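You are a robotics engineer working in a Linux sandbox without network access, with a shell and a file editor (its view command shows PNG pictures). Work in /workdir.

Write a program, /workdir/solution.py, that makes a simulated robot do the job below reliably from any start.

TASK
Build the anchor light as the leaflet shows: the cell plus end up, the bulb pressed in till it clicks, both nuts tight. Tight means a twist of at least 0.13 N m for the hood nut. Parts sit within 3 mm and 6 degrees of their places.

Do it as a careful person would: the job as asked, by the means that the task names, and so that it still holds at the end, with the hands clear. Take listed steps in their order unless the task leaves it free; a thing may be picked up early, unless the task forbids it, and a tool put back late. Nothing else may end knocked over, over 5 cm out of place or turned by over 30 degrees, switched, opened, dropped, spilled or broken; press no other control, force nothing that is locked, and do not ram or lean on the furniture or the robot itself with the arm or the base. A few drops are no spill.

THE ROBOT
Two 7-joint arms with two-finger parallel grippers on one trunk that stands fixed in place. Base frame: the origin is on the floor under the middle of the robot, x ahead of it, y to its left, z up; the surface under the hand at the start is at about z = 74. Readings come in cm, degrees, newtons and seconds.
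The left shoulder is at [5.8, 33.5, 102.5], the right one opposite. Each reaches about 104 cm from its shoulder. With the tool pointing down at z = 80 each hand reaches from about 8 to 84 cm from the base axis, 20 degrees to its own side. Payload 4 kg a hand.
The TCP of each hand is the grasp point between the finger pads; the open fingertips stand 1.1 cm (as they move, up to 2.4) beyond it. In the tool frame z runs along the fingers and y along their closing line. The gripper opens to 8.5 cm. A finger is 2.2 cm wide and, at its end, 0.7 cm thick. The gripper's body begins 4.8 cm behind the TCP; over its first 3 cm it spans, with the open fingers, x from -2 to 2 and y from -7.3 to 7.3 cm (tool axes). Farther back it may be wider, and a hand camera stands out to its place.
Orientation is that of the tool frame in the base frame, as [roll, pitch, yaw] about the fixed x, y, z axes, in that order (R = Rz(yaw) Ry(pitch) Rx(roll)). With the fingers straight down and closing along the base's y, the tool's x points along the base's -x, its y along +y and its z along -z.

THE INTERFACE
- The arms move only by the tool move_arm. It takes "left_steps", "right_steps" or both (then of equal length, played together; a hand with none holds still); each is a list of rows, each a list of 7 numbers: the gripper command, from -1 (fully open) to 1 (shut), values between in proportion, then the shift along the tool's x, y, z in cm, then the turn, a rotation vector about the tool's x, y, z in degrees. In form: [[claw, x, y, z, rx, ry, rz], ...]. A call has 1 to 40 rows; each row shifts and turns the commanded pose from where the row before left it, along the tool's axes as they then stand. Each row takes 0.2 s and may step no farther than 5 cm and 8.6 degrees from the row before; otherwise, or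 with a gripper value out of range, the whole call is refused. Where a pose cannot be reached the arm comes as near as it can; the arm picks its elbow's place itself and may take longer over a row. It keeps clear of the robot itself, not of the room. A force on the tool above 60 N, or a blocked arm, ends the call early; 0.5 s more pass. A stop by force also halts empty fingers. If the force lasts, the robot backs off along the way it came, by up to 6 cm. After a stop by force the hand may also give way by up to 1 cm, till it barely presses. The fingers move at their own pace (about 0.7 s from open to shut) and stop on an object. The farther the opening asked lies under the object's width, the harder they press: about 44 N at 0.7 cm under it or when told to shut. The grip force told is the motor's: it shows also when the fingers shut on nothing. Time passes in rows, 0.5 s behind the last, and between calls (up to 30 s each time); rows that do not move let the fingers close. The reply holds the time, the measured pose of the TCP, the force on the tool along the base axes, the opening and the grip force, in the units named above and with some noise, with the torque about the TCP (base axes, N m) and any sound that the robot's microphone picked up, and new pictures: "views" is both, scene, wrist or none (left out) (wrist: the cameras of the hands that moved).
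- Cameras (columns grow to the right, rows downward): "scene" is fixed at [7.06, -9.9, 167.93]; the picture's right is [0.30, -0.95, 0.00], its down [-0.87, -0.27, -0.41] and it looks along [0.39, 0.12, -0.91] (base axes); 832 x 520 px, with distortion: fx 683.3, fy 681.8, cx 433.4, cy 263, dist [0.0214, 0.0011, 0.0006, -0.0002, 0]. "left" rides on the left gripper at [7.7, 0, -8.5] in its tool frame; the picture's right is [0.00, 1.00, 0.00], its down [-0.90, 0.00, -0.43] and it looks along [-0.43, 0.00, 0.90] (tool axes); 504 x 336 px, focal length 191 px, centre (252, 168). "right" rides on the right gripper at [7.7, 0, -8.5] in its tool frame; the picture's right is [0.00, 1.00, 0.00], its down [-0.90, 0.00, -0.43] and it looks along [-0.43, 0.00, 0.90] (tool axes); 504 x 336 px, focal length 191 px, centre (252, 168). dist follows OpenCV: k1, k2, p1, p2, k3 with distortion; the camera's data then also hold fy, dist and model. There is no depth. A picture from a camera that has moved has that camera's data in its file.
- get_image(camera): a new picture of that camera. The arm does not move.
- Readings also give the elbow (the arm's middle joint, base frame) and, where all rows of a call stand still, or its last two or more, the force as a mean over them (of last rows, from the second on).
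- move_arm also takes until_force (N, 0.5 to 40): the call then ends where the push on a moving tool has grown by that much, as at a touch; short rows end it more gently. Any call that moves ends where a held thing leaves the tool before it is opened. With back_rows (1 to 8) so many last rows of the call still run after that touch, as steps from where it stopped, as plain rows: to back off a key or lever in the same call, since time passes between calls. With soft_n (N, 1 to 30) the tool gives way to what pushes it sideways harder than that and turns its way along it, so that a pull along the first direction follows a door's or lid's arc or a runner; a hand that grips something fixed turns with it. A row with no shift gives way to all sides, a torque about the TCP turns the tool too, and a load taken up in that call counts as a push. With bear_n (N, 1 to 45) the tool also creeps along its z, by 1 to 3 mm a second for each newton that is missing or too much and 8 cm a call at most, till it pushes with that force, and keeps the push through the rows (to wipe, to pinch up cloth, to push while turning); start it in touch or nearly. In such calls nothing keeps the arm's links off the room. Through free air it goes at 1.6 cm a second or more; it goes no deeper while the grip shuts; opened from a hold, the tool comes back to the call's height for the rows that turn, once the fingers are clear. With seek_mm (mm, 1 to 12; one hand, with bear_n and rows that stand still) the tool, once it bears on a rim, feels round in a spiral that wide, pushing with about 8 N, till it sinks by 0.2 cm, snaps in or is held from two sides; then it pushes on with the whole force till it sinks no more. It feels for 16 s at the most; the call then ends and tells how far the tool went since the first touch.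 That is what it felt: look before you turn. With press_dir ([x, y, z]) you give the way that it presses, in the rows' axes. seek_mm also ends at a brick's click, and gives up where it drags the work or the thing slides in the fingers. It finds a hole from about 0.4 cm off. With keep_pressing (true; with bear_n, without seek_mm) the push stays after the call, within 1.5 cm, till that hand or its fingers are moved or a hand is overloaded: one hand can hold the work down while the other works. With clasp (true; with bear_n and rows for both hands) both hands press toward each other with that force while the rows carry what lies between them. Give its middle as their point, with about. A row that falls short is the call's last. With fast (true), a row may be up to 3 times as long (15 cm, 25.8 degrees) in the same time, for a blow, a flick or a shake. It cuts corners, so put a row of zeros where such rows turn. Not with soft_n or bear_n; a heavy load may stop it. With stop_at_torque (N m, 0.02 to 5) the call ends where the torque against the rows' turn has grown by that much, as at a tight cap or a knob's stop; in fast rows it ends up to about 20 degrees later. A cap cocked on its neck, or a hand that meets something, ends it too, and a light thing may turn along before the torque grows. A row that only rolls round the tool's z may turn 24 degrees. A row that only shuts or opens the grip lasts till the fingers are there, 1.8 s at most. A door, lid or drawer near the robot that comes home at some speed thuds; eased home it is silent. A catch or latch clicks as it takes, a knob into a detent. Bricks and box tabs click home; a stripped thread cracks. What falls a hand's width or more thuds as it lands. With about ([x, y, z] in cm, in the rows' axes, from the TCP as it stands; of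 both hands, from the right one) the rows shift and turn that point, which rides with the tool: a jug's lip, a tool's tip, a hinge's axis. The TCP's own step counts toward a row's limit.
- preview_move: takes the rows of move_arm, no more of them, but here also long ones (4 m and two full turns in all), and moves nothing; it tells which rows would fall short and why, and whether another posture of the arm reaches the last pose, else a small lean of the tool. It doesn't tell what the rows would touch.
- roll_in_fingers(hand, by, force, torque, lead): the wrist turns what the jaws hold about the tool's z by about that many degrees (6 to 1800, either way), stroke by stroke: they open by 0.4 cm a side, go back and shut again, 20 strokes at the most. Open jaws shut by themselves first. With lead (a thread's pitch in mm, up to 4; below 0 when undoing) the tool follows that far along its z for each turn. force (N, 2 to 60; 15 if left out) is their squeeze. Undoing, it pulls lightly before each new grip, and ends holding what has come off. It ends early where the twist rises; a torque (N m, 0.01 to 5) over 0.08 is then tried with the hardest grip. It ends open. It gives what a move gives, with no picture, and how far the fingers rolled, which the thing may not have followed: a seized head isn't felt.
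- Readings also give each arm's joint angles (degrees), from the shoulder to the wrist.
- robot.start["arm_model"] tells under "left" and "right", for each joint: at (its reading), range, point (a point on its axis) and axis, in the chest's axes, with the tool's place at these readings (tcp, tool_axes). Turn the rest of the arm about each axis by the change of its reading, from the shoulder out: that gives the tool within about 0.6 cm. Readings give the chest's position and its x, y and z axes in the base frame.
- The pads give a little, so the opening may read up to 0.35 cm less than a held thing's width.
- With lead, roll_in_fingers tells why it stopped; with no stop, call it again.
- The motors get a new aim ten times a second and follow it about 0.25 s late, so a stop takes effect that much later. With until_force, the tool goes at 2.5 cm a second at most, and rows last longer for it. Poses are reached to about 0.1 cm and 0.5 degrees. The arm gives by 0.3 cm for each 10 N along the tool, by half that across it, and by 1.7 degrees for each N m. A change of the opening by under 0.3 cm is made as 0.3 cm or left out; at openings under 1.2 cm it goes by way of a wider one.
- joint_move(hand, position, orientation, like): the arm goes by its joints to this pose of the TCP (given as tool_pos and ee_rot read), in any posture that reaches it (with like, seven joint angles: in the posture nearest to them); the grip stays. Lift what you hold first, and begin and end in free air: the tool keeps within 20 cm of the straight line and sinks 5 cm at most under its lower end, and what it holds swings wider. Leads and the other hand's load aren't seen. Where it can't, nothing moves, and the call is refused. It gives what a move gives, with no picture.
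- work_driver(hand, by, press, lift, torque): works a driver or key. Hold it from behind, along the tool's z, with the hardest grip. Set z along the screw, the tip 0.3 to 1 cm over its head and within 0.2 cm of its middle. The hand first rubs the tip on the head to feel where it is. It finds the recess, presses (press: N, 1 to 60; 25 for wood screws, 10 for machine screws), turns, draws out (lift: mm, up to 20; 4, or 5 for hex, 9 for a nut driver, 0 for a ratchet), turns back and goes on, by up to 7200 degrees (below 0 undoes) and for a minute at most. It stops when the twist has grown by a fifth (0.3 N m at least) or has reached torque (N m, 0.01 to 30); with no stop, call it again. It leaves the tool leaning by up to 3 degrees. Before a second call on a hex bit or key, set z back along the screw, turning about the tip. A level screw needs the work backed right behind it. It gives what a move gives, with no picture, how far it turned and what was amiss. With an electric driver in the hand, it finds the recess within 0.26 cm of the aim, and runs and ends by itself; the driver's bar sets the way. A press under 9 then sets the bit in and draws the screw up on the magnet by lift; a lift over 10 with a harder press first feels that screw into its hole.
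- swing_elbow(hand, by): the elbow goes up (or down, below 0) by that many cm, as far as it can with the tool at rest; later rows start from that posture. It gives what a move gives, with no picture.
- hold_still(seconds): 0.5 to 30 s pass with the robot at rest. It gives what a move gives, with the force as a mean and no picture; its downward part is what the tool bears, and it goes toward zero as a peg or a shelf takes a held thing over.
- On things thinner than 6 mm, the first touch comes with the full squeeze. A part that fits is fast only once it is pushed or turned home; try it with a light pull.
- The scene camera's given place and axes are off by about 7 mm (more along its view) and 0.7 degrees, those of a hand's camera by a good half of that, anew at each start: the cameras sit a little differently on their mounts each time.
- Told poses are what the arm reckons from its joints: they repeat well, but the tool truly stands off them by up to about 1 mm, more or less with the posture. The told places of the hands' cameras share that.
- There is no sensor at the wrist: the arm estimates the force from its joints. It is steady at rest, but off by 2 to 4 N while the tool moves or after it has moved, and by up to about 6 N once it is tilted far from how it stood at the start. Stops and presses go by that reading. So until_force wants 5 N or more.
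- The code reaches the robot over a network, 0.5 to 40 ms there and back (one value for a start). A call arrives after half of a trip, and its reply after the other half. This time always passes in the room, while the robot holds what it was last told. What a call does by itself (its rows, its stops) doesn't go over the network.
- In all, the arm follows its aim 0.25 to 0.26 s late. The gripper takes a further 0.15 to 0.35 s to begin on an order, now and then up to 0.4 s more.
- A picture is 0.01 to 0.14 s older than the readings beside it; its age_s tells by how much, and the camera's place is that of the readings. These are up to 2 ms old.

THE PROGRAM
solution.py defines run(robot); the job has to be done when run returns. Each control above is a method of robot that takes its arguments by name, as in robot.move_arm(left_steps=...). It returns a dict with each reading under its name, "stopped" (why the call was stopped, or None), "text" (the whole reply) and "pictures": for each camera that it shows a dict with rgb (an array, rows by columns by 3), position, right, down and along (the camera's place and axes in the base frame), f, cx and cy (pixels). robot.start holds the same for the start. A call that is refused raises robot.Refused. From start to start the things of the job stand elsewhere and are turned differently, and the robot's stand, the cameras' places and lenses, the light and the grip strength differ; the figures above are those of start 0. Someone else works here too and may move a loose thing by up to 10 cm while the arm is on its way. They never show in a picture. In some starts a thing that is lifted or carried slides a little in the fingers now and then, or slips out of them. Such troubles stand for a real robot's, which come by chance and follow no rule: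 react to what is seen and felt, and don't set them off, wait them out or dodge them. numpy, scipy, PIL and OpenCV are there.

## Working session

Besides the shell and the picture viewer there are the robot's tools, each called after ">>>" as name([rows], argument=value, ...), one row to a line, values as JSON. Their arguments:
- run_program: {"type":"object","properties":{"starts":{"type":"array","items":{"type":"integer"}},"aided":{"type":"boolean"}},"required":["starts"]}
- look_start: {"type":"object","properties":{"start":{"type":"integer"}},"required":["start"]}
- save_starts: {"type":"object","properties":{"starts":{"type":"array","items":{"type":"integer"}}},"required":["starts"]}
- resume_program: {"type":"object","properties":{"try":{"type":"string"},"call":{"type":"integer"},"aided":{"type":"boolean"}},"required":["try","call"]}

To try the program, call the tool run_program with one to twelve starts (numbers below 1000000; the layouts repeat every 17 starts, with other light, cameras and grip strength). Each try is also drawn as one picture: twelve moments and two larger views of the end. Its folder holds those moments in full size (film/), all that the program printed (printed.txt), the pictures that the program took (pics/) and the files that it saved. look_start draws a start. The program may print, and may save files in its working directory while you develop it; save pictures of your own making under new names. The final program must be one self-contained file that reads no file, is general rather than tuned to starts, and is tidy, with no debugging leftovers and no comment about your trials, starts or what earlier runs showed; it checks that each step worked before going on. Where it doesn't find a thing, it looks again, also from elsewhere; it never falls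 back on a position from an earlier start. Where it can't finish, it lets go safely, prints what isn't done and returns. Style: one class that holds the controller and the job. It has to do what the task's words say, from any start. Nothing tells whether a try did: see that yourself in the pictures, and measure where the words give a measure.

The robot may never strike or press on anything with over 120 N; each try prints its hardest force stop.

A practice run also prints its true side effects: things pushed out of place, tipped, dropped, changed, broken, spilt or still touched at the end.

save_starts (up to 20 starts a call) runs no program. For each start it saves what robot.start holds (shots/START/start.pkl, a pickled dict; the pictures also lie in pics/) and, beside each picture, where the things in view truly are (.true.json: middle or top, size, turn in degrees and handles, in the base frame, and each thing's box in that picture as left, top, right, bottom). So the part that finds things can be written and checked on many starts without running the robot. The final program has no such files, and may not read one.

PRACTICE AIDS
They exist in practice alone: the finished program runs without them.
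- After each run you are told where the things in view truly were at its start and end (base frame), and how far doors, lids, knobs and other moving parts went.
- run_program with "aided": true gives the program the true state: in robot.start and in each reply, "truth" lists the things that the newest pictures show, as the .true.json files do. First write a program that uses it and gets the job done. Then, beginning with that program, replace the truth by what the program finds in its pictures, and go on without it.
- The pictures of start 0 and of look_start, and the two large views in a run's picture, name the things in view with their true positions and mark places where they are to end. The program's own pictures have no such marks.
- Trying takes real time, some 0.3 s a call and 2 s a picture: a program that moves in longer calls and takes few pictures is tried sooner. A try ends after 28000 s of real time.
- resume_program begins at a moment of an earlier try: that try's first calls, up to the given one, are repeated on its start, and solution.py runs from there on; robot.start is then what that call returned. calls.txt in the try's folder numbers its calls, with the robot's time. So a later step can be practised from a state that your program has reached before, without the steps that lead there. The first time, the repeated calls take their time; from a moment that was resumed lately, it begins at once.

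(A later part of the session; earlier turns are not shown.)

```bash
cd /workdir && ls && wc -l src/* dev/*.py && cat src/a_head.py src/b1_models.py
```

```text
dev
pics
runs
shots
solution.py
src
start0
   125 src/a_head.py
   195 src/b1_models.py
    95 src/b2_image.py
   154 src/c_motion.py
    86 src/d_calib.py
   138 src/e_find.py
    93 src/f_locate.py
    74 src/g_plan.py
   173 src/h_job.py
    83 dev/base.py
    59 dev/cal0.py
    21 dev/cal1.py
    52 dev/collect.py
    12 dev/dat.py
    29 dev/e1.py
    44 dev/e2.py
    24 dev/e3.py
    35 dev/e4.py
    24 dev/e5.py
    13 dev/e6.py
    15 dev/e7.py
    29 dev/e8.py
     7 dev/e9.py
    32 dev/evalclose.py
    35 dev/evalplan.py
    16 dev/evalsurvey.py
    45 dev/geo0.py
    17 dev/mont.py
    40 dev/off.py
    61 dev/tail.py
  1826 total
"""Builds the anchor light in the leaflet's order: cell, deck, bulb, lens, hood, two nuts.

Lengths are in cm and angles in degrees. A pose is a 4x4 matrix in the robot's base frame.
Every thing has a shape, made of convex solids, in a frame of its own: the origin lies in the
middle of its foot and z points to the end that is up in the finished light. The same shapes
serve to find the things in the hand cameras' pictures and to keep the hands clear of them.
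"""
from functools import lru_cache
from itertools import product
from types import SimpleNamespace as Record

import cv2
import numpy as np
from scipy.optimize import least_squares
from scipy.spatial import ConvexHull
from scipy.spatial.transform import Rotation


# ---------------------------------------------------------------------------------- geometry

def pose(place=(0, 0, 0), turn=(0, 0, 0)):
    """The pose at a place, turned by a rotation vector."""
    result = np.eye(4)
    result[:3, :3] = Rotation.from_rotvec(turn, degrees=True).as_matrix()
    result[:3, 3] = place
    return result


def yawed(angle):
    return pose(turn=(0, 0, angle))


def pitched(angle):
    return pose(turn=(0, angle, 0))


def shifted(frame, x=0.0, y=0.0, z=0.0):
    """The pose moved along the base's axes."""
    result = frame.copy()
    result[:3, 3] += x, y, z
    return result


def turn_of(frame):
    return Rotation.from_matrix(frame[:3, :3]).as_rotvec(degrees=True)


def carry(frame, points):
    """Points given in a frame, in the coordinates in which that frame is given."""
    return np.asarray(points) @ frame[:3, :3].T + frame[:3, 3]


def heading(vector):
    return np.degrees(np.arctan2(vector[1], vector[0]))


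def wrap(angle):
    return (angle + 180) % 360 - 180


def unit(vectors):
    return vectors / np.maximum(np.linalg.norm(vectors, axis=-1, keepdims=True), 1e-9)


inverse, length = np.linalg.inv, np.linalg.norm
DOWN = pitched(180)


def ring(radius, z, x=0.0, y=0.0, corners=32):
    angles = np.arange(corners) * 2 * np.pi / corners
    return np.c_[x + radius * np.cos(angles), y + radius * np.sin(angles), np.full(corners, z)]


def solid(paint, *outlines):
    """The convex hull of some points: its planes, and points along its edges and over its faces.

    Each of these points comes with its edge's direction and the normals of the two faces there.
    """
    hull = ConvexHull(np.vstack(outlines))
    normals, samples = hull.equations[:, :3], []
    for face, corner in product(range(len(normals)), range(3)):
        other = hull.neighbors[face, corner]
        if face < other:
            a, b = hull.points[np.delete(hull.simplices[face], corner)]
            count = int(np.ceil(length(b - a) / 0.4))
            samples += [[a + (b - a) * (i + 0.5) / count, (b - a) / count, normals[face],
                         normals[other]] for i in range(count)]
    points, steps, left, right = np.array(samples).transpose(1, 0, 2)
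    corners, middle = hull.points[hull.vertices], (hull.min_bound + hull.max_bound) / 2
    return Record(paint=paint, planes=np.unique(hull.equations.round(4), axis=0), corners=corners,
                  middle=middle, radius=length(corners - middle, axis=1).max(), points=points,
                  steps=steps, left=left, right=right, crease=(left * right).sum(1) < 0.6)


def lathe(paint, *profile, x=0.0, y=0.0):
    """A round solid from (radius, height) pairs."""
    corners = 32 if max(radius for radius, _ in profile) > 0.6 else 16
    return solid(paint, *[ring(radius, z, x, y, corners) for radius, z in profile])


def box(x, y, z):
    return np.array(list(product(x, y, z)), float)


def flange(paint, radius, ear, heights):
    """The plate of the deck or hood: a disc drawn out to an ear at each rod."""
    return solid(paint, *[ring(r, z, x) for z in heights
                          for r, x in ((radius, 0), (ear, ROD), (ear, -ROD))])


def hole(radius, z, x=0.0):
    return lathe('hole', (radius, z), (radius, z + 0.01), x=x)


def distance(piece, points):
    """About how near some points come to a solid; below zero if one is inside."""
    return (points @ piece.planes[:, :3].T + piece.planes[:, 3]).max(1).min()


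def cloud(shape):
    """Points over a shape's surface, thinned to about one every half centimetre."""
    points = np.vstack([piece.points for piece in shape])
    return points[np.unique((points / 0.45).round(), axis=0, return_index=True)[1]]


# --------------------------------------------------------------------------- the kit, the robot

TABLE_Z, BOARD_Z = 74.0, 74.9
BOARD_HALF = np.array([15.0, 24.0])
LINE_HALF = np.array([14.59, 23.57])    # the white line round the board
LEAFLET_FOOT, LEAFLET_SLOPE, LEAFLET_TOP = 16.2, 0.55, 101.0    # it leans back behind the board
ROD = 4.1                               # from the light's axis to each rod

SHAPES = {
    'fixtures': [solid('wood', box((-4.37, 4.37), (-6.5, 6.5), (0, 0.45))),
                 lathe('wood', (1.55, 0), (1.55, 0.8), x=-7.4, y=19.0),
                 *[lathe('wood', (0.3, 0), (0.3, 0.8), x=x, y=-20.4) for x in (-3.2, -10.1)]],
    'base': [solid('brass', box((-5.58, 5.58), (-3.55, 3.55), (0, 0.5))),
             lathe('brass', (2.97, 0.5), (2.97, 5.0)), hole(1.7, 5.0),
             *[lathe('brass', (0.3, 0.5), (0.3, 14.95), x=x) for x in (-ROD, ROD)]],
    'cell': [lathe('blue', (1.64, 0), (1.64, 4.2)), lathe('pale', (1.64, 4.2), (1.64, 5.95)),
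             lathe('pale', (0.45, 5.95), (0.45, 6.1))],
    'deck': [lathe('dark', (3.0, 0), (3.0, 1.9)), flange('dark', 3.45, 0.9, (1.9, 2.2)),
             lathe('dark', (2.3, 2.2), (2.2, 2.65)), lathe('pale', (1.24, 2.65), (1.24, 4.0)),
             hole(0.72, 4.0), hole(0.38, 2.2, -ROD), hole(0.38, 2.2, ROD)],
    'bulb': [lathe('pale', (0.7, 0), (0.7, 1.76)),
             lathe('yellow', (0.94, 1.76), (0.94, 3.95), (0.8, 4.35), (0.5, 4.6), (0.1, 4.7))],
    'lens': [lathe('glass', (2.76, 0), (2.76, 6.2)), lathe('bore', (2.33, -0.01), (2.33, 0)),
             lathe('bore', (2.33, 6.2), (2.33, 6.21))],
    'hood': [lathe('brass', (2.3, 0), (2.3, 0.6)), flange('brass', 3.47, 0.9, (0.6, 0.95)),
             lathe('brass', (2.78, 1.0), (1.1, 2.0)),
             lathe('brass', (1.45, 2.8), (1.45, 3.35), (0.9, 3.6)),
             hole(0.38, 0.95, -ROD), hole(0.38, 0.95, ROD)],
    'nut': [lathe('pale', (0.65, 0), (0.65, 0.75)), lathe('pale', (1.02, 0.75), (1.02, 2.0)),
            hole(0.3, -0.01), hole(0.3, 2.0)],
}
CLOUDS = {name: cloud(shape) for name, shape in SHAPES.items()}
HEIGHTS = {name: max(piece.corners[:, 2].max() for piece in shape) for name, shape in SHAPES.items()}
RADII = {'cell': 1.7, 'deck': 3.4, 'bulb': 1.1, 'lens': 2.8, 'hood': 3.4, 'nut': 1.0}
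EARED = 'deck', 'hood'

# How far a thing may move and turn, along and about x, y and z, when it is fitted to pictures.
LEVEL, LEANING = (2, 2, 0.03, 0.2, 0.2, 30), (2, 2, 0.1, 3, 3, 30)
NESTED, IN_HAND = (0.2, 0.2, 0.01, 0.05, 0.05, 1), (0.03, 0.01, 0.1, 0.1, 0.5, 0.5)

# Colours as means and spreads of (blueness, tint, log brightness), in a picture that is balanced
# so that the board has the colour BOARD_RGB.
BOARD_RGB = np.array([100, 122, 102], np.float32)
PAINTS = {
    'board': ((-0.16, -0.26, 4.8), (0.03, 0.03, 0.25)),
    'wood': ((-0.45, 0.08, 5.05), (0.08, 0.035, 0.3)),
    'blue': ((0.42, -0.16, 4.0), (0.14, 0.08, 0.35)),
    'brass': ((-0.85, -0.04, 4.7), (0.25, 0.07, 0.45)),
    'yellow': ((-0.6, -0.15, 5.1), (0.12, 0.05, 0.35)),
    'dark': ((-0.11, 0.03, 4.1), (0.05, 0.05, 0.4)),
    'pale': ((-0.15, 0.02, 5.0), (0.1, 0.05, 0.4)),
    'glass': ((-0.17, -0.12, 4.85), (0.07, 0.07, 0.17)),
    'bore': ((-0.17, -0.12, 4.85), (0.07, 0.07, 0.17)),
    'hole': ((-0.12, 0.02, 3.5), (0.15, 0.1, 0.5)),
}

# For each part: the paint that marks it and the height of that paint's middle when it rests; the
# tilts at which it can rest; its width where it is held and how far under that the jaws aim; the
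# heights on it of the fingertips when it is taken from its top and of the grip when it is taken
# from its side; how high its foot is over the board once it is seated, and how much higher it is
# where it first meets the light.
PARTS = {
    'cell': Record(paint='blue', level=2.0, tilts=(0, 90, 180), width=3.3, squeeze=1.5,
                   tips=4.8, side=4.2, seat=0.5, entry=4.5),
    'deck': Record(paint='dark', level=2.0, tilts=(0,), width=2.4, squeeze=1.5,
                   tips=2.75, side=None, seat=5.0, entry=8.1),
    'bulb': Record(paint='yellow', level=1.0, tilts=(0, 90), width=1.9, squeeze=0.3,
                   tips=2.5, side=3.3, seat=7.3, entry=1.7),
    'lens': Record(paint='glass', level=3.0, tilts=(0, 90), width=5.5, squeeze=0.4,
                   tips=4.45, side=4.2, seat=7.2, entry=4.7),
    'hood': Record(paint='brass', level=1.3, tilts=(0,), width=2.9, squeeze=1.5,
                   tips=2.35, side=None, seat=12.9, entry=1.5),
    'nut': Record(paint='pale', level=1.7, tilts=(0, 90, 180), width=2.0, squeeze=0.75,
                  tips=0.9, side=1.7, seat=14.4, entry=0.6),
}
ORDER = 'cell', 'deck', 'bulb', 'lens', 'hood', 'nut', 'nut'
LIKELY = 0.42           # the least likeness at which a thing counts as seen
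SEEN_SEATED = 0.3
ROOMY = 1.8             # more room than this round the hand is no gain
SEATED = 0.35           # how near its full depth a part has to go to count as seated
STROKE = 100            # how far a nut is turned with one grip
PITCH = 0.1             # how far it sinks in a turn
TWIST = 0.2             # N m; a nut is tight from 0.13 on

SIDE = {'left': 1, 'right': -1}
FULL_GAP = 8.51
SHOULDER, UPPER_ARM, FOREARM, WRIST = np.array([5.8, 33.5, 102.5]), 42.1, 31.4, 31.0
ELBOW_UP = [-40, 20, -25, 80, 10, 80, 95]       # joint angles of either arm at rest


def centre(thing):
    return carry(thing.pose, (0, 0, HEIGHTS[thing.name] / 2))


def tilt_of(thing):
    return np.degrees(np.arccos(np.clip(thing.pose[2, 2], -1, 1)))


def overlap(thing, other):
    """How deep one thing would reach into another."""
    points = np.vstack([CLOUDS[thing.name], [piece.middle for piece in SHAPES[thing.name]]])
    points = carry(inverse(other.pose) @ thing.pose, points)
    return -min(distance(piece, points) for piece in SHAPES[other.name])


def stances(name, frame):
    """The poses that are all one to a part and whose y axis is level, to grip it along."""
    step = 180 if name in EARED or abs(frame[2, 2]) < 0.7 else 10
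    return [frame @ yawed(spin) for spin in range(0, 360, step)]


def holds(name):
    """The ways to hold a part: the tool's pose in its frame, the width between the pads, and
    whether it can be seated so. A slant of 0 comes from its top, 90 from its side."""
    facts, top = PARTS[name], HEIGHTS[name]

    def hold(height, slant=0, depth=0.0, aside=0.0, roll=0, width=facts.width):
        tool = (pose((0, 0, height)) @ pitched(slant) @ yawed(roll) @ DOWN
                @ pose((-aside, 0, depth - fingertip(width))))
        return Record(tool=tool, width=round(width, 1), seats=slant == 0 or name == 'bulb' and not roll)

    if name in EARED:
        return [hold(facts.tips, roll=roll) for roll in range(0, 180, 10)]
    result, radius = [hold(facts.tips)], min(facts.width / 2, 1.7)
    for sign in (1, -1):
        result += [hold(facts.side, sign * slant, radius - 0.5, sign * 0.45) for slant in (20, 35, 45, 55, 70)]
        result += [hold(top / 2, sign * slant, radius - 0.9) for slant in (125, 135, 145) if 180 in facts.tilts]
        result += [hold(top * share, sign * 90, radius / 2) for share in (0.26, 0.45, 0.65, 0.9)]
        result += [hold(top / 2, sign * 90, radius / 2, aside, roll, top)
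                   for aside, roll in product((-0.6, 0.6), (90, 270)) if radius < 1.2]
    return result


def fingertip(gap):
    """How far the fingertips stand beyond the TCP at an opening."""
    return np.interp(gap, (2.0, 4.2, 5.6, 7.0, FULL_GAP), (2.35, 2.2, 1.95, 1.6, 1.1))


@lru_cache(maxsize=None)
def hand_shape(gap):
    """The hand and wrist in the tool frame; the fingers and their links come first."""
    tip, pad = fingertip(gap), gap / 2
    finger = [box((-1.1, 1.1), (pad, pad + 0.7), (tip,)),
              box((-1.1, 1.1), (pad, pad + 1.5), (tip - 0.9, tip - 3.75))]
    link = [box((-1.4, 1.4), (pad, pad + 2.0), (tip - 3.75,)),
            box((-2, 2), (pad - 0.3, pad + 3.2), (tip - 5.3,)),
            box((-2, 2), (0.5, max(6.4, pad + 3)), (-7,)), box((-2, 2), (0, 4.5), (-10,))]
    pieces = [np.vstack(piece) * (1, side, 1) for piece in (finger, link) for side in (1, -1)]
    pieces += [np.vstack([ring(3.8, z, corners=12) for z in (-7.8, -15)]),
               np.vstack([ring(4.9, z, corners=12) for z in (-15, -36)]),
               box((-6, 10.3), (-1.9, 1.9), (-12, -7.8)), box((0, 8), (-4.5, 4.5), (-21, -14))]
    return [solid('finger' if i < 2 else 'hand', piece) for i, piece in enumerate(pieces)]


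def swing_twist(hand, tool):
    """A tool's lean (a rotation vector) and its yaw, counted so that the wrist never winds up."""
    axis = np.cross((0, 0, -1), tool[:3, 2])
    swing = unit(axis) * np.degrees(np.arctan2(length(axis), -tool[2, 2]))
    middle = 130 * SIDE[hand]
    return np.r_[swing, middle + wrap(heading((pose(turn=-swing) @ tool @ DOWN)[:, 0]) - middle)]


def between(hand, start, end, step, turn):
    """The poses after start up to end, at most so many cm and degrees apart."""
    a, b = swing_twist(hand, start), swing_twist(hand, end)
    way = end[:3, 3] - start[:3, 3]
    count = max(1, int(np.ceil(max(length(way) / step,
                                   (length((b - a)[:3]) + abs(b - a)[3]) / turn))))
    poses = []
    for share in np.arange(1, count + 1) / count:
        angles = a + (b - a) * share
        poses.append(pose(start[:3, 3] + way * share, angles[:3]) @ yawed(angles[3]) @ DOWN)
    return poses


def strain(hand, tool):
    """How awkward a pose is for an arm with its elbow up; infinite where it is out of reach."""
    shoulder = SHOULDER * (1, SIDE[hand], 1)
    wrist = carry(tool, (0, 0, -WRIST))
    reach = length(wrist - shoulder)
    if not 25 < reach < UPPER_ARM + FOREARM - 0.7:
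        return np.inf
    along = (wrist - shoulder) / reach
    up = unit(np.array([0, 0, 1]) - along * along[2])
    out = 0.95 * up + 0.31 * SIDE[hand] * np.cross(up, along)
    near = (UPPER_ARM ** 2 - FOREARM ** 2 + reach ** 2) / (2 * reach)
    elbow = shoulder + along * near + out * np.sqrt(UPPER_ARM ** 2 - near ** 2)
    forearm = unit(wrist - elbow) @ tool[:3, :3]
    bend, roll = np.degrees(np.arccos(forearm[2])), heading(forearm)
    twist = swing_twist(hand, tool)[3] - 130 * SIDE[hand]
    if bend > 112 or abs(roll) > 150 or abs(twist) > 145:
        return np.inf
    return ((reach - 48) / 20) ** 2 + ((bend - 60) / 45) ** 4 + (roll / 130) ** 4 + (twist / 130) ** 4
```

```bash
cd /workdir && cat src/b2_image.py src/c_motion.py src/d_calib.py
```

```text
# ---------------------------------------------------------------------------------- pictures

def sample(image, pixels):
    """An image's values at an array of (column, row) positions."""
    flat = np.asarray(pixels, np.float32).reshape(-1, 2)
    padded = np.resize(flat, (len(flat) // 1024 + 1, 1024, 2))
    values = cv2.remap(image, padded, None, cv2.INTER_LINEAR, borderMode=cv2.BORDER_REPLICATE)
    return values.reshape(-1, *image.shape[2:])[:len(flat)].reshape(*pixels.shape[:-1],
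                                                                   *image.shape[2:])


def hidden(points, eye, shape):
    """Which points an eye cannot see because a solid of the shape lies between."""
    result = np.zeros(len(points), bool)
    rays = unit(points - eye)
    for piece in shape:
        way = piece.middle - eye
        near = (rays @ way) ** 2 > way @ way - piece.radius ** 2
        if piece.paint not in ('hole', 'bore') and near.any():
            outside = points[near] @ piece.planes[:, :3].T + piece.planes[:, 3] + 0.04
            rate = (eye - points[near]) @ piece.planes[:, :3].T
            share = -outside / np.where(rate == 0, 1e-9, rate)
            result[near] |= (np.where(rate < 0, share, 0).max(1, initial=0)
                             < np.where(rate >= 0, share, 1).min(1, initial=1))
    return result


def bright_line(image, pixels, normals, reach):
    """How far along each normal a thin bright line lies, and how much brighter it is."""
    offsets = np.arange(-reach - 2, reach + 2.1, 0.25)
    places = pixels[:, None] + normals[:, None] * offsets[:, None]
    profile = sample(cv2.GaussianBlur(image, (0, 0), 0.7), places)
    ridge = profile[:, 8:-8] - np.maximum(profile[:, :-16], profile[:, 16:])
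    weights = np.maximum(ridge - 0.3 * ridge.max(1, keepdims=True), 0) + 1e-9
    weights *= abs(offsets[8:-8] - offsets[8:-8][ridge.argmax(1), None]) < 1.5
    return weights @ offsets[8:-8] / weights.sum(1), ridge.max(1)


def picture_maps(rgb, balance):
    """What the fits need of a picture: its slopes, their directions, and its paints."""
    rgb = cv2.GaussianBlur(rgb, (0, 0), 0.7)
    clipped, burnt = rgb[..., 0] > 247, (rgb > (247, 247, 195)).all(2)
    red, green, blue = cv2.split(rgb * balance)
    grey = (red + green + blue) / 3
    layers = np.dstack([0.7 * grey, 1.2 * (red - green), 0.8 * (green - blue)])
    scale = 8 * (cv2.GaussianBlur(grey, (0, 0), 4) + 20)[..., None]
    dx, dy = (cv2.Sobel(layers, -1, *order) / scale for order in ((1, 0), (0, 1)))
    xx, yy, xy = (cv2.GaussianBlur((a * b).sum(2), (0, 0), 0.8)
                  for a, b in ((dx, dx), (dy, dy), (dx, dy)))
    grain = np.dstack([xx - yy, 2 * xy]) / (xx + yy + 0.015 ** 2)[..., None]
    red, green, blue = (np.log(layer + 8) for layer in (red, green, blue))
    colour = np.dstack([blue - green, red - green + 0.4 * (blue - green), green])
    density = {}
    for paint, (mean, spread) in PAINTS.items():
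        errors = (colour - mean) / spread
        errors[clipped, 1] = errors[clipped, 1].clip(0)     # it may be redder than it looks
        density[paint] = np.exp(-0.5 * (errors ** 2).sum(2)) / np.prod(spread)
    density['yellow'][burnt] = density['pale'][burnt] = 100
    ground = density['board'] + density['wood']
    paints = {paint: (own / (own + ground + 20)).astype(np.float32) for paint, own in density.items()}
    paints['none'] = (ground / (ground + 20)).astype(np.float32)
    return Record(dx=dx, dy=dy, grain=grain, paints=paints)


def nearest_edge(maps, pixels, normals, reach):
    """How far along each normal the nearest strong edge lies, and how clear it is (0 to 1)."""
    offsets = np.linspace(-2.5, 2.5, 21) * reach
    places = pixels[:, None] + normals[:, None] * offsets[:, None]
    dx, dy = sample(maps.dx, places), sample(maps.dy, places)
    nx, ny = normals.T[..., None, None]
    square, along = ((dx * nx + dy * ny) ** 2).sum(2), ((dx * ny - dy * nx) ** 2).sum(2)
    weights = np.maximum(square - along, 0) * np.exp(-0.5 * (offsets / reach) ** 2) + 1e-12
    peak = weights.max(1)
    return weights @ offsets / weights.sum(1), np.sqrt(peak / (peak + 0.03 ** 2))


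def features(name, eye):
    """What an eye sees of a shape: points along its edges with their steps, and painted points.

    The points of the paint 'none' lie just outside its outline.
    """
    shape, edges, faces, around = SHAPES[name], [], [], []
    for piece in shape:
        sight = eye - piece.points
        left, right = (sight * piece.left).sum(1), (sight * piece.right).sum(1)
        outline = left * right < 0
        edges.append(np.hstack([piece.points, piece.steps])[outline | piece.crease & (left > 0)])
        face = piece.points[~piece.crease & (left > 0.3 * length(eye))][::7]
        faces.append((piece.paint, face[~hidden(face, eye, shape)]))
        around.append((piece.points + 0.35 * unit(piece.left + piece.right))[outline][::3])
    edges, around = np.vstack(edges), np.vstack(around)
    edges = edges[(length(edges[:, 3:], axis=1) > 0.05) & ~hidden(edges[:, :3], eye, shape)]
    return edges[:, :3], edges[:, 3:], faces + [('none', around[~hidden(2 * around - eye, eye, shape)])]


class AnchorLightBuilder:
    """Holds the robot's controls, what is known of the things on the table, and the job."""

    def __init__(self, robot):
        self.robot = robot
        self.readings = dict(robot.start)
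        self.opening = {hand: self.gap(hand) for hand in SIDE}
        self.mount = {}
        for hand in SIDE:
            picture, camera = robot.start['pictures'][hand], np.eye(4)
            camera[:3] = np.array([picture[k] for k in ('right', 'down', 'along', 'position')]).T
            self.mount[hand] = inverse(self.tool(hand)) @ camera
        self.green = {}         # the board's colour in each camera, to balance its pictures by
        self.board = None       # the pose of the middle of the board's top
        self.things = []        # the board's fixtures, the base and the parts
        self.light = []         # the base and the parts that are seated on it
        self.held = None        # the part in the fingers
        self.snapped = False    # whether the bulb's click has been heard

    # ------------------------------------------------------------------------------ the arms

    def call(self, control, **arguments):
        reply = getattr(self.robot, control)(**arguments)
        self.readings.update(reply)
        self.snapped |= 'heard: snap' in reply['text']
        return reply

    def tool(self, hand):
        turn = Rotation.from_euler('xyz', self.readings[hand + '_ee_rot'], degrees=True)
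        return pose(self.readings[hand + '_tool_pos'], turn.as_rotvec(degrees=True))

    def gap(self, hand):
        return self.readings[hand + '_finger_gap']

    def rows(self, hand, path, step, turn):
        """The rows of move_arm that lead from the tool's pose through the poses of a path."""
        claw = float(np.clip(1 - 2 * self.opening[hand] / FULL_GAP, -1, 1))
        rows, last = [], self.tool(hand)
        for end in path:
            for tool in between(hand, last, end, step, turn):
                change, last = inverse(last) @ tool, tool
                rows.append([claw, *change[:3, 3].tolist(), *turn_of(change).tolist()])
        return rows

    def move(self, hand, *path, step=3.5, turn=8.0, **options):
        """Moves through some poses. Only a touch that the options ask for may end it early."""
        rows = self.rows(hand, path, step, turn)
        for first in range(0, len(rows), 40):
            reply = self.call('move_arm', **{hand + '_steps': rows[first:first + 40]}, **options)
            if reply['stopped']:
                break
        if reply['stopped'] and not (options and 'asked' in reply['stopped']):
            raise RuntimeError(f'the {hand} arm stopped: {reply["stopped"]}')
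        return reply

    def grip(self, hand, opening):
        self.opening[hand] = opening
        self.move(hand, self.tool(hand))

    def lower(self, hand, end, step, force):
        """Goes down to a pose or to a touch; returns how far above the pose the tool ends."""
        self.move(hand, end, step=step, until_force=force)
        return self.tool(hand)[2, 3] - end[2, 3]

    def lift(self, hand, height):
        self.move(hand, shifted(self.tool(hand), z=height), step=1.2)

    def reachable(self, hand, *path):
        self.make_way(hand)
        rows = self.rows(hand, path, 25, 35)
        try:
            reply = self.robot.preview_move(**{hand + '_steps': rows})
        except self.robot.Refused:
            return False
        return 'every row is in reach' in reply['text']

    def ground(self, points):
        """The height of the board or table under some points."""
        on_board = (abs(carry(inverse(self.board), points)[..., :2]) < BOARD_HALF).all(-1)
        return np.where(on_board, BOARD_Z, TABLE_Z)

    def obstacles(self, *ignored):
        """Points on everything that stands up from the board or table."""
        edge = np.linspace(-1, 1, 81)
        rim = np.vstack([box(edge, (-1, 1), (0,)), box((-1, 1), edge, (0,))]) * (*BOARD_HALF, 0)
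        return np.vstack([carry(self.board, rim)]
                         + [carry(thing.pose, CLOUDS[thing.name]) for thing in self.things
                            if not any(thing is other for other in (self.held, *ignored))])

    def room(self, shape, tools, obstacles):
        """How near each piece of a shape comes, at some poses, to the obstacles, ground or leaflet.

        It counts up to ROOMY. A finger's height over the ground is well known and counts threefold.
        """
        rooms = np.full(len(shape), ROOMY)
        for tool in tools:
            points = carry(inverse(tool), obstacles)
            for i, piece in enumerate(shape):
                corners = carry(tool, piece.corners)
                behind = carry(inverse(self.board), corners)[:, 0] - LEAFLET_FOOT
                leaflet = np.maximum(LEAFLET_SLOPE * (corners[:, 2] - TABLE_Z) - behind,
                                     corners[:, 2].min() - LEAFLET_TOP).min()
                height = (corners[:, 2] - self.ground(corners)).min() * (3 if piece.paint == 'finger' else 1)
                near = points[((points > piece.corners.min(0) - rooms[i])
                               & (points < piece.corners.max(0) + rooms[i])).all(1)]
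                rooms[i] = min(rooms[i], leaflet, height, distance(piece, near) if len(near) else ROOMY)
                if rooms[i] <= 0:
                    return rooms
        return rooms

    def outline(self, hand):
        """The hand as it is now, with what it holds."""
        shape = hand_shape(round(self.gap(hand), 1))
        if self.held is not None:
            shape = shape + [solid('load', carry(self.held.in_hand, CLOUDS[self.held.name][::3]))]
        return shape

    def route(self, hand, end):
        """The lowest poses over the tool and over an end between which it is clear of everything."""
        shape, obstacles = self.outline(hand), self.obstacles()
        corners = np.vstack([piece.corners for piece in shape])
        for height in (7.5, 10.5, 13.5, 16, 18, 21, 24, 28):
            ends = [shifted(tool, z=max(0, BOARD_Z + height - carry(tool, corners)[:, 2].min()))
                    for tool in (self.tool(hand), end)]
            if self.room(shape, between(hand, *ends, 1.5, 6), obstacles).min() > 1.5:
                break
        return ends

    def travel(self, hand, end):
        """Goes to a pose by a safe way, with the other arm out of the way."""
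        self.make_way(hand)
        up, over = self.route(hand, end)
        self.move(hand, up, over, over)
        if over[2, 3] > end[2, 3] and self.lower(hand, end, 0.5, 12) > 0.5:
            raise RuntimeError(f'the {hand} hand met something on its way down')

    def make_way(self, hand):
        self.park('right' if hand == 'left' else 'left')

    def park(self, hand):
        """Takes an arm to its own side, high over the table, with its elbow up."""
        rest = pose((40, 48 * SIDE[hand], 108), (0, 0, 90 * SIDE[hand])) @ DOWN
        if length(self.tool(hand)[:3, 3] - rest[:3, 3]) < 2:
            return
        if self.board is None:
            here = self.tool(hand)
            self.move(hand, shifted(here, x=min(0, 42 - here[0, 3]), z=110 - here[2, 3]))
        else:
            self.move(hand, *self.route(hand, rest), rest)
        if self.board is None or self.readings[hand + '_elbow'][2] < 130:
            angles = Rotation.from_matrix(rest[:3, :3]).as_euler('xyz', degrees=True)
            self.call('joint_move', hand=hand, position=rest[:3, 3].tolist(),
                      orientation=angles.tolist(), like=ELBOW_UP)

    # --------------------------------------------------------------------------- the cameras

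    def look(self, hand):
        """A picture from a hand's camera, with the hand at rest."""
        self.call('hold_still', seconds=0.5)
        picture = self.robot.get_image(camera=hand)['pictures'][hand]
        return Record(hand=hand, tool=self.tool(hand), gap=self.gap(hand), f=picture['f'],
                      centre=np.array([picture['cx'], picture['cy']]) - 0.5,
                      rgb=picture['rgb'].astype(np.float32), maps=None)

    def camera(self, view):
        return view.tool @ self.mount[view.hand]

    def pixels(self, view, points):
        seen = carry(inverse(self.camera(view)), points)
        return seen[..., :2] / np.maximum(seen[..., 2:], 0.01) * view.f + view.centre

    def across(self, view, points, steps):
        """Where the points of an edge lie in a picture, the edge's normals and its steps' lengths."""
        pixels = self.pixels(view, points)
        along = (self.pixels(view, points + 0.01 * steps) - pixels) * 100
        return pixels, unit(along)[..., ::-1] * (1, -1), length(along, axis=-1)

    def screens(self, view, things):
        """The poses and shapes of the fingers and of some things, as they may block a view."""
        return ([(view.tool, hand_shape(round(view.gap, 1))[:5])]
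                + [(thing.pose, SHAPES[thing.name]) for thing in things])

    def in_sight(self, view, points, things=()):
        """Which points are in the picture and hidden neither by the fingers nor by some things."""
        pixels, eye = self.pixels(view, points), self.camera(view)[:3, 3]
        seen = ((pixels > 3) & (pixels < np.array(view.rgb.shape[1::-1]) - 4)).all(-1)
        for frame, shape in self.screens(view, things):
            back = inverse(frame)
            seen[seen] = ~hidden(carry(back, points[seen]), carry(back, eye), shape)
        return seen

    def find_board(self, view):
        """The board's rough pose from the green in a picture, or None."""
        cells = np.stack(np.meshgrid(np.arange(10, 100, 0.5), np.arange(-60, 60, 0.5), BOARD_Z), -1)
        cells = cells.reshape(240, 180, 3)
        red, green, blue = sample(view.rgb, self.pixels(view, cells)).transpose(2, 0, 1)
        seen = self.in_sight(view, cells.reshape(-1, 3)).reshape(cells.shape[:2])
        votes = np.where((green > 1.04 * red) & (green > blue), 1, -1).astype(np.float32) * seen
        offsets = np.stack(np.meshgrid(*[np.arange(-30, 30.1, 0.5)] * 2, 0), -1).reshape(121, 121, 3)
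        best = 0.4, None
        for yaw in range(-20, 21, 2):
            mask = (abs(carry(yawed(-yaw), offsets)[..., :2]) <= BOARD_HALF).all(-1)
            match = cv2.filter2D(votes, -1, (mask / mask.sum()).astype(np.float32),
                                 borderType=cv2.BORDER_CONSTANT)
            if match.max() > best[0]:
                best = match.max(), pose(cells.reshape(-1, 3)[match.argmax()], (0, 0, yaw))
        return best[1]

    def calibrate(self, hand, views):
        """Fits the board's pose and the camera's place on the hand to the board's white line."""
        edge, told, rough = np.linspace(-0.97, 0.97, 70), self.mount[hand], self.board
        line = np.vstack([box(edge, (-1, 1), (0,)), box((-1, 1), edge, (0,))]) * (*LINE_HALF, 0)
        steps = np.repeat([[1, 0, 0], [0, 1, 0]], 2 * len(edge), axis=0)

        def misses(values):
            self.mount[hand] = told @ pose(values[:3], values[3:6])
            self.board = rough @ pose((*values[6:8], 0), (0, 0, values[8]))
            return np.concatenate(
                [((self.pixels(view, carry(self.board, points)) - pixels) * normals).sum(1)
                 for view, points, pixels, normals in found] + [values[:6]])

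        values = np.zeros(9)
        for reach in (10, 7, 4, 3, 2, 2):
            found, points = [], carry(self.board, line)
            for view in views:
                pixels, normals, _ = self.across(view, points, steps @ self.board[:3, :3].T)
                offsets, strength = bright_line(view.rgb[..., 2], pixels, normals, reach)
                good = self.in_sight(view, points) & (strength > 8)
                found.append((view, line[good], (pixels + normals * offsets[:, None])[good],
                              normals[good]))
            values = least_squares(misses, values, loss='cauchy', f_scale=reach / 7).x
            errors = abs(misses(values))
        if len(errors) < 200 or np.median(errors) > 0.5:
            self.mount[hand], self.board = told, rough
            raise RuntimeError(f'the {hand} camera does not make out the line round the board')
        field = carry(self.board, box(*[np.linspace(-0.9, 0.9, 20)] * 2, (0,)) * (*BOARD_HALF, 0))
        self.green[hand] = np.median(np.vstack(
            [sample(view.rgb, self.pixels(view, field))[self.in_sight(view, field)]
             for view in views]), axis=0)
```

```bash
cd /workdir && cat src/e_find.py src/f_locate.py src/g_plan.py
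```

```text
    # ------------------------------------------------------------------------ finding things

    def maps(self, view):
        if view.maps is None:
            view.maps = picture_maps(view.rgb, BOARD_RGB / self.green[view.hand])
        return view.maps

    def others(self, thing):
        return [other for other in self.things if other is not thing]

    def sighting(self, thing, view):
        """The edges and painted points of a thing that a view shows, in the base frame."""
        points, steps, faces = features(thing.name, carry(inverse(thing.pose), self.camera(view)[:3, 3]))
        paints = np.array([paint for paint, face in faces for _ in face])
        everything = carry(thing.pose, np.vstack([points] + [face for _, face in faces]))
        seen = self.in_sight(view, everything, self.others(thing))
        edge, face = seen[:len(points)], seen[len(points):]
        return Record(points=everything[:len(points)][edge], steps=steps[edge] @ thing.pose[:3, :3].T,
                      faces=everything[len(points):][face], paints=paints[face])

    def likeness(self, thing, views, offsets=np.zeros((1, 3))):
        """How well the views show a thing's edges and paints (up to 1), for some shifts of it."""
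        sums, counts = np.zeros((3, len(offsets))), np.array([15.0, 5.0, 5.0])
        for view in views:
            seen, maps = self.sighting(thing, view), self.maps(view)
            _, normals, lengths = self.across(view, seen.points, seen.steps)
            grain = sample(maps.grain, self.pixels(view, seen.points + offsets[:, None]))
            wanted = np.c_[normals[:, 0] ** 2 - normals[:, 1] ** 2, 2 * normals.prod(1)]
            sums[0] += (grain * wanted).sum(2) @ lengths
            counts[0] += lengths.sum()
            for paint in set(seen.paints):
                pixels = self.pixels(view, seen.faces[seen.paints == paint] + offsets[:, None])
                sums[1 + (paint == 'none')] += sample(maps.paints[paint], pixels).sum(1)
                counts[1 + (paint == 'none')] += pixels.shape[1]
        return (np.array([0.55, 0.3, 0.15]) / counts) @ sums

    def fit(self, things, views, slack, axes=np.eye(4)):
        """Moves some things, as one, so that their edges lie on those in the views.

        slack tells how far they may be expected to move and turn along and about some axes.
        """
        frame, values = axes.copy(), np.zeros(6)
        frame[:3, 3] = centre(things[0])
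        places = [inverse(frame) @ thing.pose for thing in things]
        for reach in (1.8, 1.4, 1.2, 1, 1, 0.8, 0.8):
            rows, wanted = [np.diag(1 / np.array(slack))], [-values / slack]
            for thing, view in product(things, views):
                seen = self.sighting(thing, view)
                pixels, normals, lengths = self.across(view, seen.points, seen.steps)
                offsets, clarity = nearest_edge(self.maps(view), pixels, normals, reach)
                weights = clarity * np.sqrt(np.minimum(lengths, 3) / (1 + (offsets / reach) ** 2))
                arms = np.radians(seen.points - frame[:3, 3])
                ways = [*frame[:3, :3].T, *[np.cross(axis, arms) for axis in frame[:3, :3].T]]
                rates = [((self.pixels(view, seen.points + 0.01 * way) - pixels) * normals).sum(1)
                         for way in ways]
                rows.append(np.array(rates).T * 100 * weights[:, None])
                wanted.append(1.4 * offsets * weights)
            values += np.linalg.lstsq(np.vstack(rows), np.concatenate(wanted), rcond=None)[0]
            for thing, place in zip(things, places):
                thing.pose = frame @ pose(values[:3], values[3:]) @ place

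    def resting(self, name, place, tilt, yaw):
        """The pose in which a part rests with its middle over a place, perhaps on the board's edge."""
        above = pose((place[0], place[1], 0))
        turned = yawed(yaw) @ pitched(tilt) @ pose((0, 0, -HEIGHTS[name] / 2))
        points = carry(turned, np.vstack([CLOUDS[name]] + [piece.corners for piece in SHAPES[name]]))
        points[:, 2] = self.ground(carry(above, points)) - points[:, 2]
        planes = ConvexHull(points).equations
        planes = planes[planes[:, 2] > 0.05]
        heights = -planes[:, 3] / planes[:, 2]
        lean = np.degrees(np.cross((0, 0, 1), planes[heights.argmin(), :3]))
        if not 4 < length(lean) < 25 or tilt == 90 and abs(lean @ turned[:3, 2]) > 4:
            return shifted(above, z=heights.min()) @ turned
        return shifted(above, z=heights.min()) @ pose(turn=lean) @ turned

    def settle(self, part, views):
        """Fits a resting part to the views and returns its likeness."""
        level = min(abs(tilt_of(part) - tilt) for tilt in (0, 90, 180)) < 3
        shifts = box(*[np.linspace(-0.4, 0.4, 9)] * 2, (0,))
        part.pose = shifted(part.pose, *shifts[self.likeness(part, views, shifts).argmax()])
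        self.fit([part], views, LEVEL if level else LEANING)
        for other in self.others(part):
            if max(overlap(part, other), overlap(other, part)) > 0.35:
                return 0.0
        return self.likeness(part, views)[0]

    def spots(self, part, views, around, radius):
        """The places, the best first, where the views show most of a part's paint."""
        facts, steps = PARTS[part.name], np.arange(-radius, radius + 0.1, 0.4)
        cells = box(steps + around[0], steps + around[1], (0,))
        cells[:, 2] = self.ground(cells) + facts.level
        total, count = np.zeros(len(cells)), np.full(len(cells), 0.7)
        for view in views:
            free = np.pad(np.ones(np.array(view.rgb.shape[:2]) - 2, np.float32), 1)
            for frame, shape in self.screens(view, self.others(part)):
                for piece in shape:
                    corners = self.pixels(view, carry(frame, piece.corners)).clip(-2000, 2000)
                    cv2.fillConvexPoly(free, cv2.convexHull(corners.round().astype(np.int32)), 0)
            pixels, eye = self.pixels(view, cells), self.camera(view)[:3, 3]
            behind = eye + (cells - eye) * (eye[2] - TABLE_Z) / (eye[2] - cells[:, 2:])
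            weights = sample(free, pixels) * (carry(inverse(self.board), behind)[:, 0] < LEAFLET_FOOT)
            total += weights * sample(self.maps(view).paints[facts.paint], pixels)
            count += weights
        heat, size = (total / count).reshape(len(steps), -1), RADII[part.name] / 0.4
        heat = cv2.GaussianBlur(heat, (0, 0), 0.6 * size) - 0.8 * cv2.GaussianBlur(heat, (0, 0), 1.5 * size)
        peaks = np.flatnonzero((heat == cv2.dilate(heat, np.ones((7, 7))))
                               & (heat > max(0.03, 0.3 * heat.max())))
        return cells[peaks[np.argsort(-heat.flat[peaks])][:8]]

    def search(self, part, views, around, radius):
        """Gives a part the pose near some place that the views bear out best; returns its likeness."""
        def trial(near, place, tilt, yaw, step, count):
            shifts = box(*[step * np.arange(-count, count + 1)] * 2, (0,))
            shifts[:, 2] = self.ground(place + shifts) - self.ground(place)
            part.pose = self.resting(part.name, place, tilt, yaw)
            scores = self.likeness(part, near, shifts)
            return Record(score=scores.max(), place=place + shifts[scores.argmax()], tilt=tilt,
                          yaw=yaw, near=near)

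        guesses, fits = [], [Record(score=0.0, pose=part.pose)]
        for spot in [centre(part), *self.spots(part, views, around, radius)]:
            near = [view for view in views if self.in_sight(view, spot[None], self.others(part))[0]]
            near = sorted(near, key=lambda view: length(self.camera(view)[:3, 3] - spot))[:4]
            for tilt in PARTS[part.name].tilts:
                yaws = range(0, 360, 24) if tilt == 90 else range(0, 180, 12) if part.name in EARED else [0]
                reach = 14 if part.name == 'lens' and tilt == 0 else 5
                guesses += [trial(near, spot, tilt, yaw, 0.25, reach) for yaw in yaws]
        guesses.sort(key=lambda guess: -guess.score)
        for guess in guesses[:5] + list({guess.tilt: guess for guess in guesses[::-1]}.values()):
            turns = (-8, -4, 0, 4, 8) if guess.tilt == 90 or part.name in EARED else (0,)
            guess = max((trial(guess.near, guess.place, guess.tilt, guess.yaw + turn, 0.1, 4)
                         for turn in turns), key=lambda guess: guess.score)
            part.pose = self.resting(part.name, guess.place, guess.tilt, guess.yaw)
            fits.append(Record(score=self.settle(part, guess.near), pose=part.pose))
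        best = max(fits, key=lambda fit: fit.score)
        part.pose = best.pose
        return best.score


    def survey(self, spread=1.0):
        """Pictures of the whole work area from both hands, whose cameras it calibrates as well."""
        views = []
        for hand, side in SIDE.items():
            self.opening[hand], own = FULL_GAP, []
            if self.board is None:
                self.seek_board(hand)
            for x, y, yaw in ((-6, 5, 10), (-3, 21, 25), (-3, 17, 100), (2, 14, 180), (-3, 8, 250)):
                tool = pose(carry(self.board, (x, y * side * spread, 23)), (0, 0, yaw * side)) @ DOWN
                if self.reachable(hand, tool):
                    self.travel(hand, tool)
                    own.append(self.look(hand))
            if hand not in self.green:
                self.calibrate(hand, own)
            views += own
        return views

    def seek_board(self, hand):
        self.make_way(hand)
        for x, y in ((42, 8), (36, -4), (48, 16), (50, 0)):
            tool = pose((x, y * SIDE[hand], 105), (0, 0, 20 * SIDE[hand])) @ DOWN
            self.move(hand, tool, tool)
            self.board = self.find_board(self.look(hand))
            if self.board is not None:
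                return
        raise RuntimeError('the board is not to be seen')

    def take_stock(self):
        """Finds the board, the base and the parts; returns the parts in the leaflet's order."""
        views = self.survey()
        self.light = [Record(name='base', pose=self.board @ yawed(90))]
        self.things = [Record(name='fixtures', pose=self.board), *self.light]
        if self.settle(self.light[0], views) < LIKELY:
            raise RuntimeError('the base is not in its nest')
        parts = [Record(name=name, pose=None) for name in ORDER]
        for part in sorted(parts, key=lambda part: -RADII[part.name]):
            self.discover(part, views)
        return parts

    def discover(self, part, views):
        """Looks for a part all over a survey; it stays unknown if no place is likely."""
        self.things, part.pose = self.others(part), self.board
        if self.search(part, views, self.board[:2, 3], 48) > LIKELY - 0.04:
            self.things.append(part)
        else:
            part.pose = None

    def inspect(self, part):
        """Takes close pictures of a part's last known place from two directions."""
        place, obstacles, options, views = centre(part), self.obstacles(), [], []
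        for hand, yaw, height in product(SIDE, range(0, 271, 30), (14, 19, 24)):
            tool = pose((*place[:2], BOARD_Z + height), (0, 0, yaw * SIDE[hand])) @ DOWN @ pose((-1.5, 0, 0))
            view = Record(hand=hand, tool=tool, gap=FULL_GAP)
            eye, blocked = self.camera(view)[:3, 3], 0.0
            for frame, shape in self.screens(view, self.others(part)):
                back = inverse(frame)
                blocked += hidden(carry(back, place + ring(1, 0, corners=8)), carry(back, eye), shape).mean()
            options.append((strain(hand, tool) + 4 * blocked + 0.15 * height, view))
        for cost, view in sorted(options, key=lambda option: option[0]):
            if (cost < np.inf and len(views) < 2
                    and all(seen.tool[:3, 0] @ view.tool[:3, 0] < 0.3 for seen in views)
                    and self.room(hand_shape(FULL_GAP), [view.tool], obstacles).min() > 1.5
                    and self.reachable(view.hand, view.tool)):
                self.opening[view.hand] = FULL_GAP
                self.travel(view.hand, view.tool)
                views.append(self.look(view.hand))
        return views

    def locate(self, part):
        """Finds where a loose part is now, close by its last place or else anywhere."""
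        for spread in (1.0, 1.5, 0.6, None):
            for _ in range(2 if part.pose is not None else 0):
                views, last = self.inspect(part), centre(part)
                likeness = self.search(part, views, last, 13)
                if likeness > LIKELY and length(centre(part) - last) < 3:
                    return self.keep_track(views, part)
            if spread:
                views = self.survey(spread)
                self.keep_track(views, part)
                self.discover(part, views)
        raise LookupError(f'the {part.name} is not to be found')

    def keep_track(self, views, known):
        """Follows the other loose parts, where the views show that they have been moved."""
        for part in self.others(known):
            if part.name in PARTS and not any(part is seated for seated in self.light):
                last, middle = part.pose, centre(part)
                near = [view for view in views if length(view.tool[:3, 3] - middle) < 27
                        and self.in_sight(view, middle[None], self.others(part))[0]]
                if (near and self.likeness(part, near)[0] < 0.3
                        and self.search(part, views, middle, 13) < LIKELY + 0.05):
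                    part.pose = last

    # ------------------------------------------------------------------------------ planning

    def seats(self, part, hand):
        """The poses in which a part is seated. A nut's are those from which a hand can screw it."""
        seat = self.light[0].pose @ pose((0, 0, PARTS[part.name].seat))
        if part.name != 'nut':
            return stances(part.name, seat)
        seats = [seat @ pose((x, 0, 0), (0, 0, 90 * SIDE[hand] - 90 + STROKE / 2)) for x in (-ROD, ROD)]
        return [seat for seat in seats
                if all(length(thing.pose[:3, 3] - seat[:3, 3]) > 2 for thing in self.light)]

    def free_places(self, part, tilt):
        """Poses in which a part can rest at the emptiest places on the board."""
        obstacles = self.obstacles(part)[:, :2]

        def merit(place):
            place = carry(self.board, place)[:2]
            return min(length(obstacles - place, axis=1).min(), 7) - 0.02 * length(place - centre(part)[:2])

        places = sorted(box((-9, -4.5, 0, 4.5, 9), (-18, -15, -12, 12, 15, 18), (0,)), key=merit)[-5:]
        yaws = (60, 90, 120) if tilt or part.name in EARED else (0,)
        return [stance for place, yaw in product(places, yaws) for stance in stances(
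            part.name, self.resting(part.name, carry(self.board, place), tilt, yaw * np.sign(place[1])))]

    def ranked(self, hand, part, hold, choices, plays):
        """The best few of some poses of a part for a hand that holds it so, or comes down to do so.

        Each comes with a cost and with the opening, by one of the plays wider than the part, at
        which the fingers have room there.
        """
        width, obstacles = hold.width, self.obstacles(part)
        options = [Record(pose=choice, tool=choice @ hold.tool) for choice in choices]
        options = [option for option in options if option.tool[2, 2] < -0.3]
        for option in options:
            option.cost = (strain(hand, option.tool) + strain(hand, shifted(option.tool, z=12))
                           + 4 * (1 + option.tool[2, 2]) ** 2)
        best = []
        for option in sorted(options, key=lambda option: option.cost):
            if option.cost >= (best[2].cost if len(best) > 2 else np.inf):
                break
            shut = self.room(hand_shape(width), [option.tool], obstacles)
            column = [shifted(option.tool, z=z) for z in (0, 1, 2.5, 4.5, 7, 10, 14)]
            for play in plays if shut.min() > 0.1 else ():
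                rooms = np.minimum(shut, self.room(hand_shape(round(width + play, 1)), column, obstacles))
                if rooms.min() > 0.1:
                    cost = (option.cost + 1.5 * (plays[0] - play) + 2 * (np.maximum(1.2 - rooms[:2], 0) ** 2).sum()
                            + 2 * ((ROOMY - rooms[2:]) ** 2).sum())
                    best.append(Record(pose=option.pose, tool=option.tool, cost=cost, opening=width + play, rooms=rooms))
            best.sort(key=lambda option: option.cost)
        return best[:3]

    def plan(self, part):
        """How to pick a part up and where to take it.

        That is its seat, if one hold will do for both. Otherwise it is first stood up at a free
        place or, failing that, laid down there so that it can be stood up next.
        """
        picks = [(hand, hold, self.ranked(hand, part, hold, stances(part.name, part.pose), (2.2, 1.1, 0.5)))
                 for hand, hold in product(SIDE, holds(part.name))]
        for tilt in (None, 0, 90):
            seats, plans = tilt is None, []
            places = [] if seats else self.free_places(part, tilt)
            for hand, hold, starts in picks:
                if starts and (hold.seats or not seats):
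                    choices = self.seats(part, hand) if seats else places
                    plans += [Record(hand=hand, hold=hold, start=start, end=end, seats=seats)
                              for end in self.ranked(hand, part, hold, choices, (1.2,))
                              for start in starts]
            for plan in sorted(plans, key=lambda plan: plan.start.cost + plan.end.cost)[:15]:
                path = [shifted(stop.tool, z=z) for stop in (plan.start, plan.end) for z in (14, 0, 14)]
                if self.reachable(plan.hand, *path):
                    return plan
        raise RuntimeError(f'no hand can get at the {part.name}')
```

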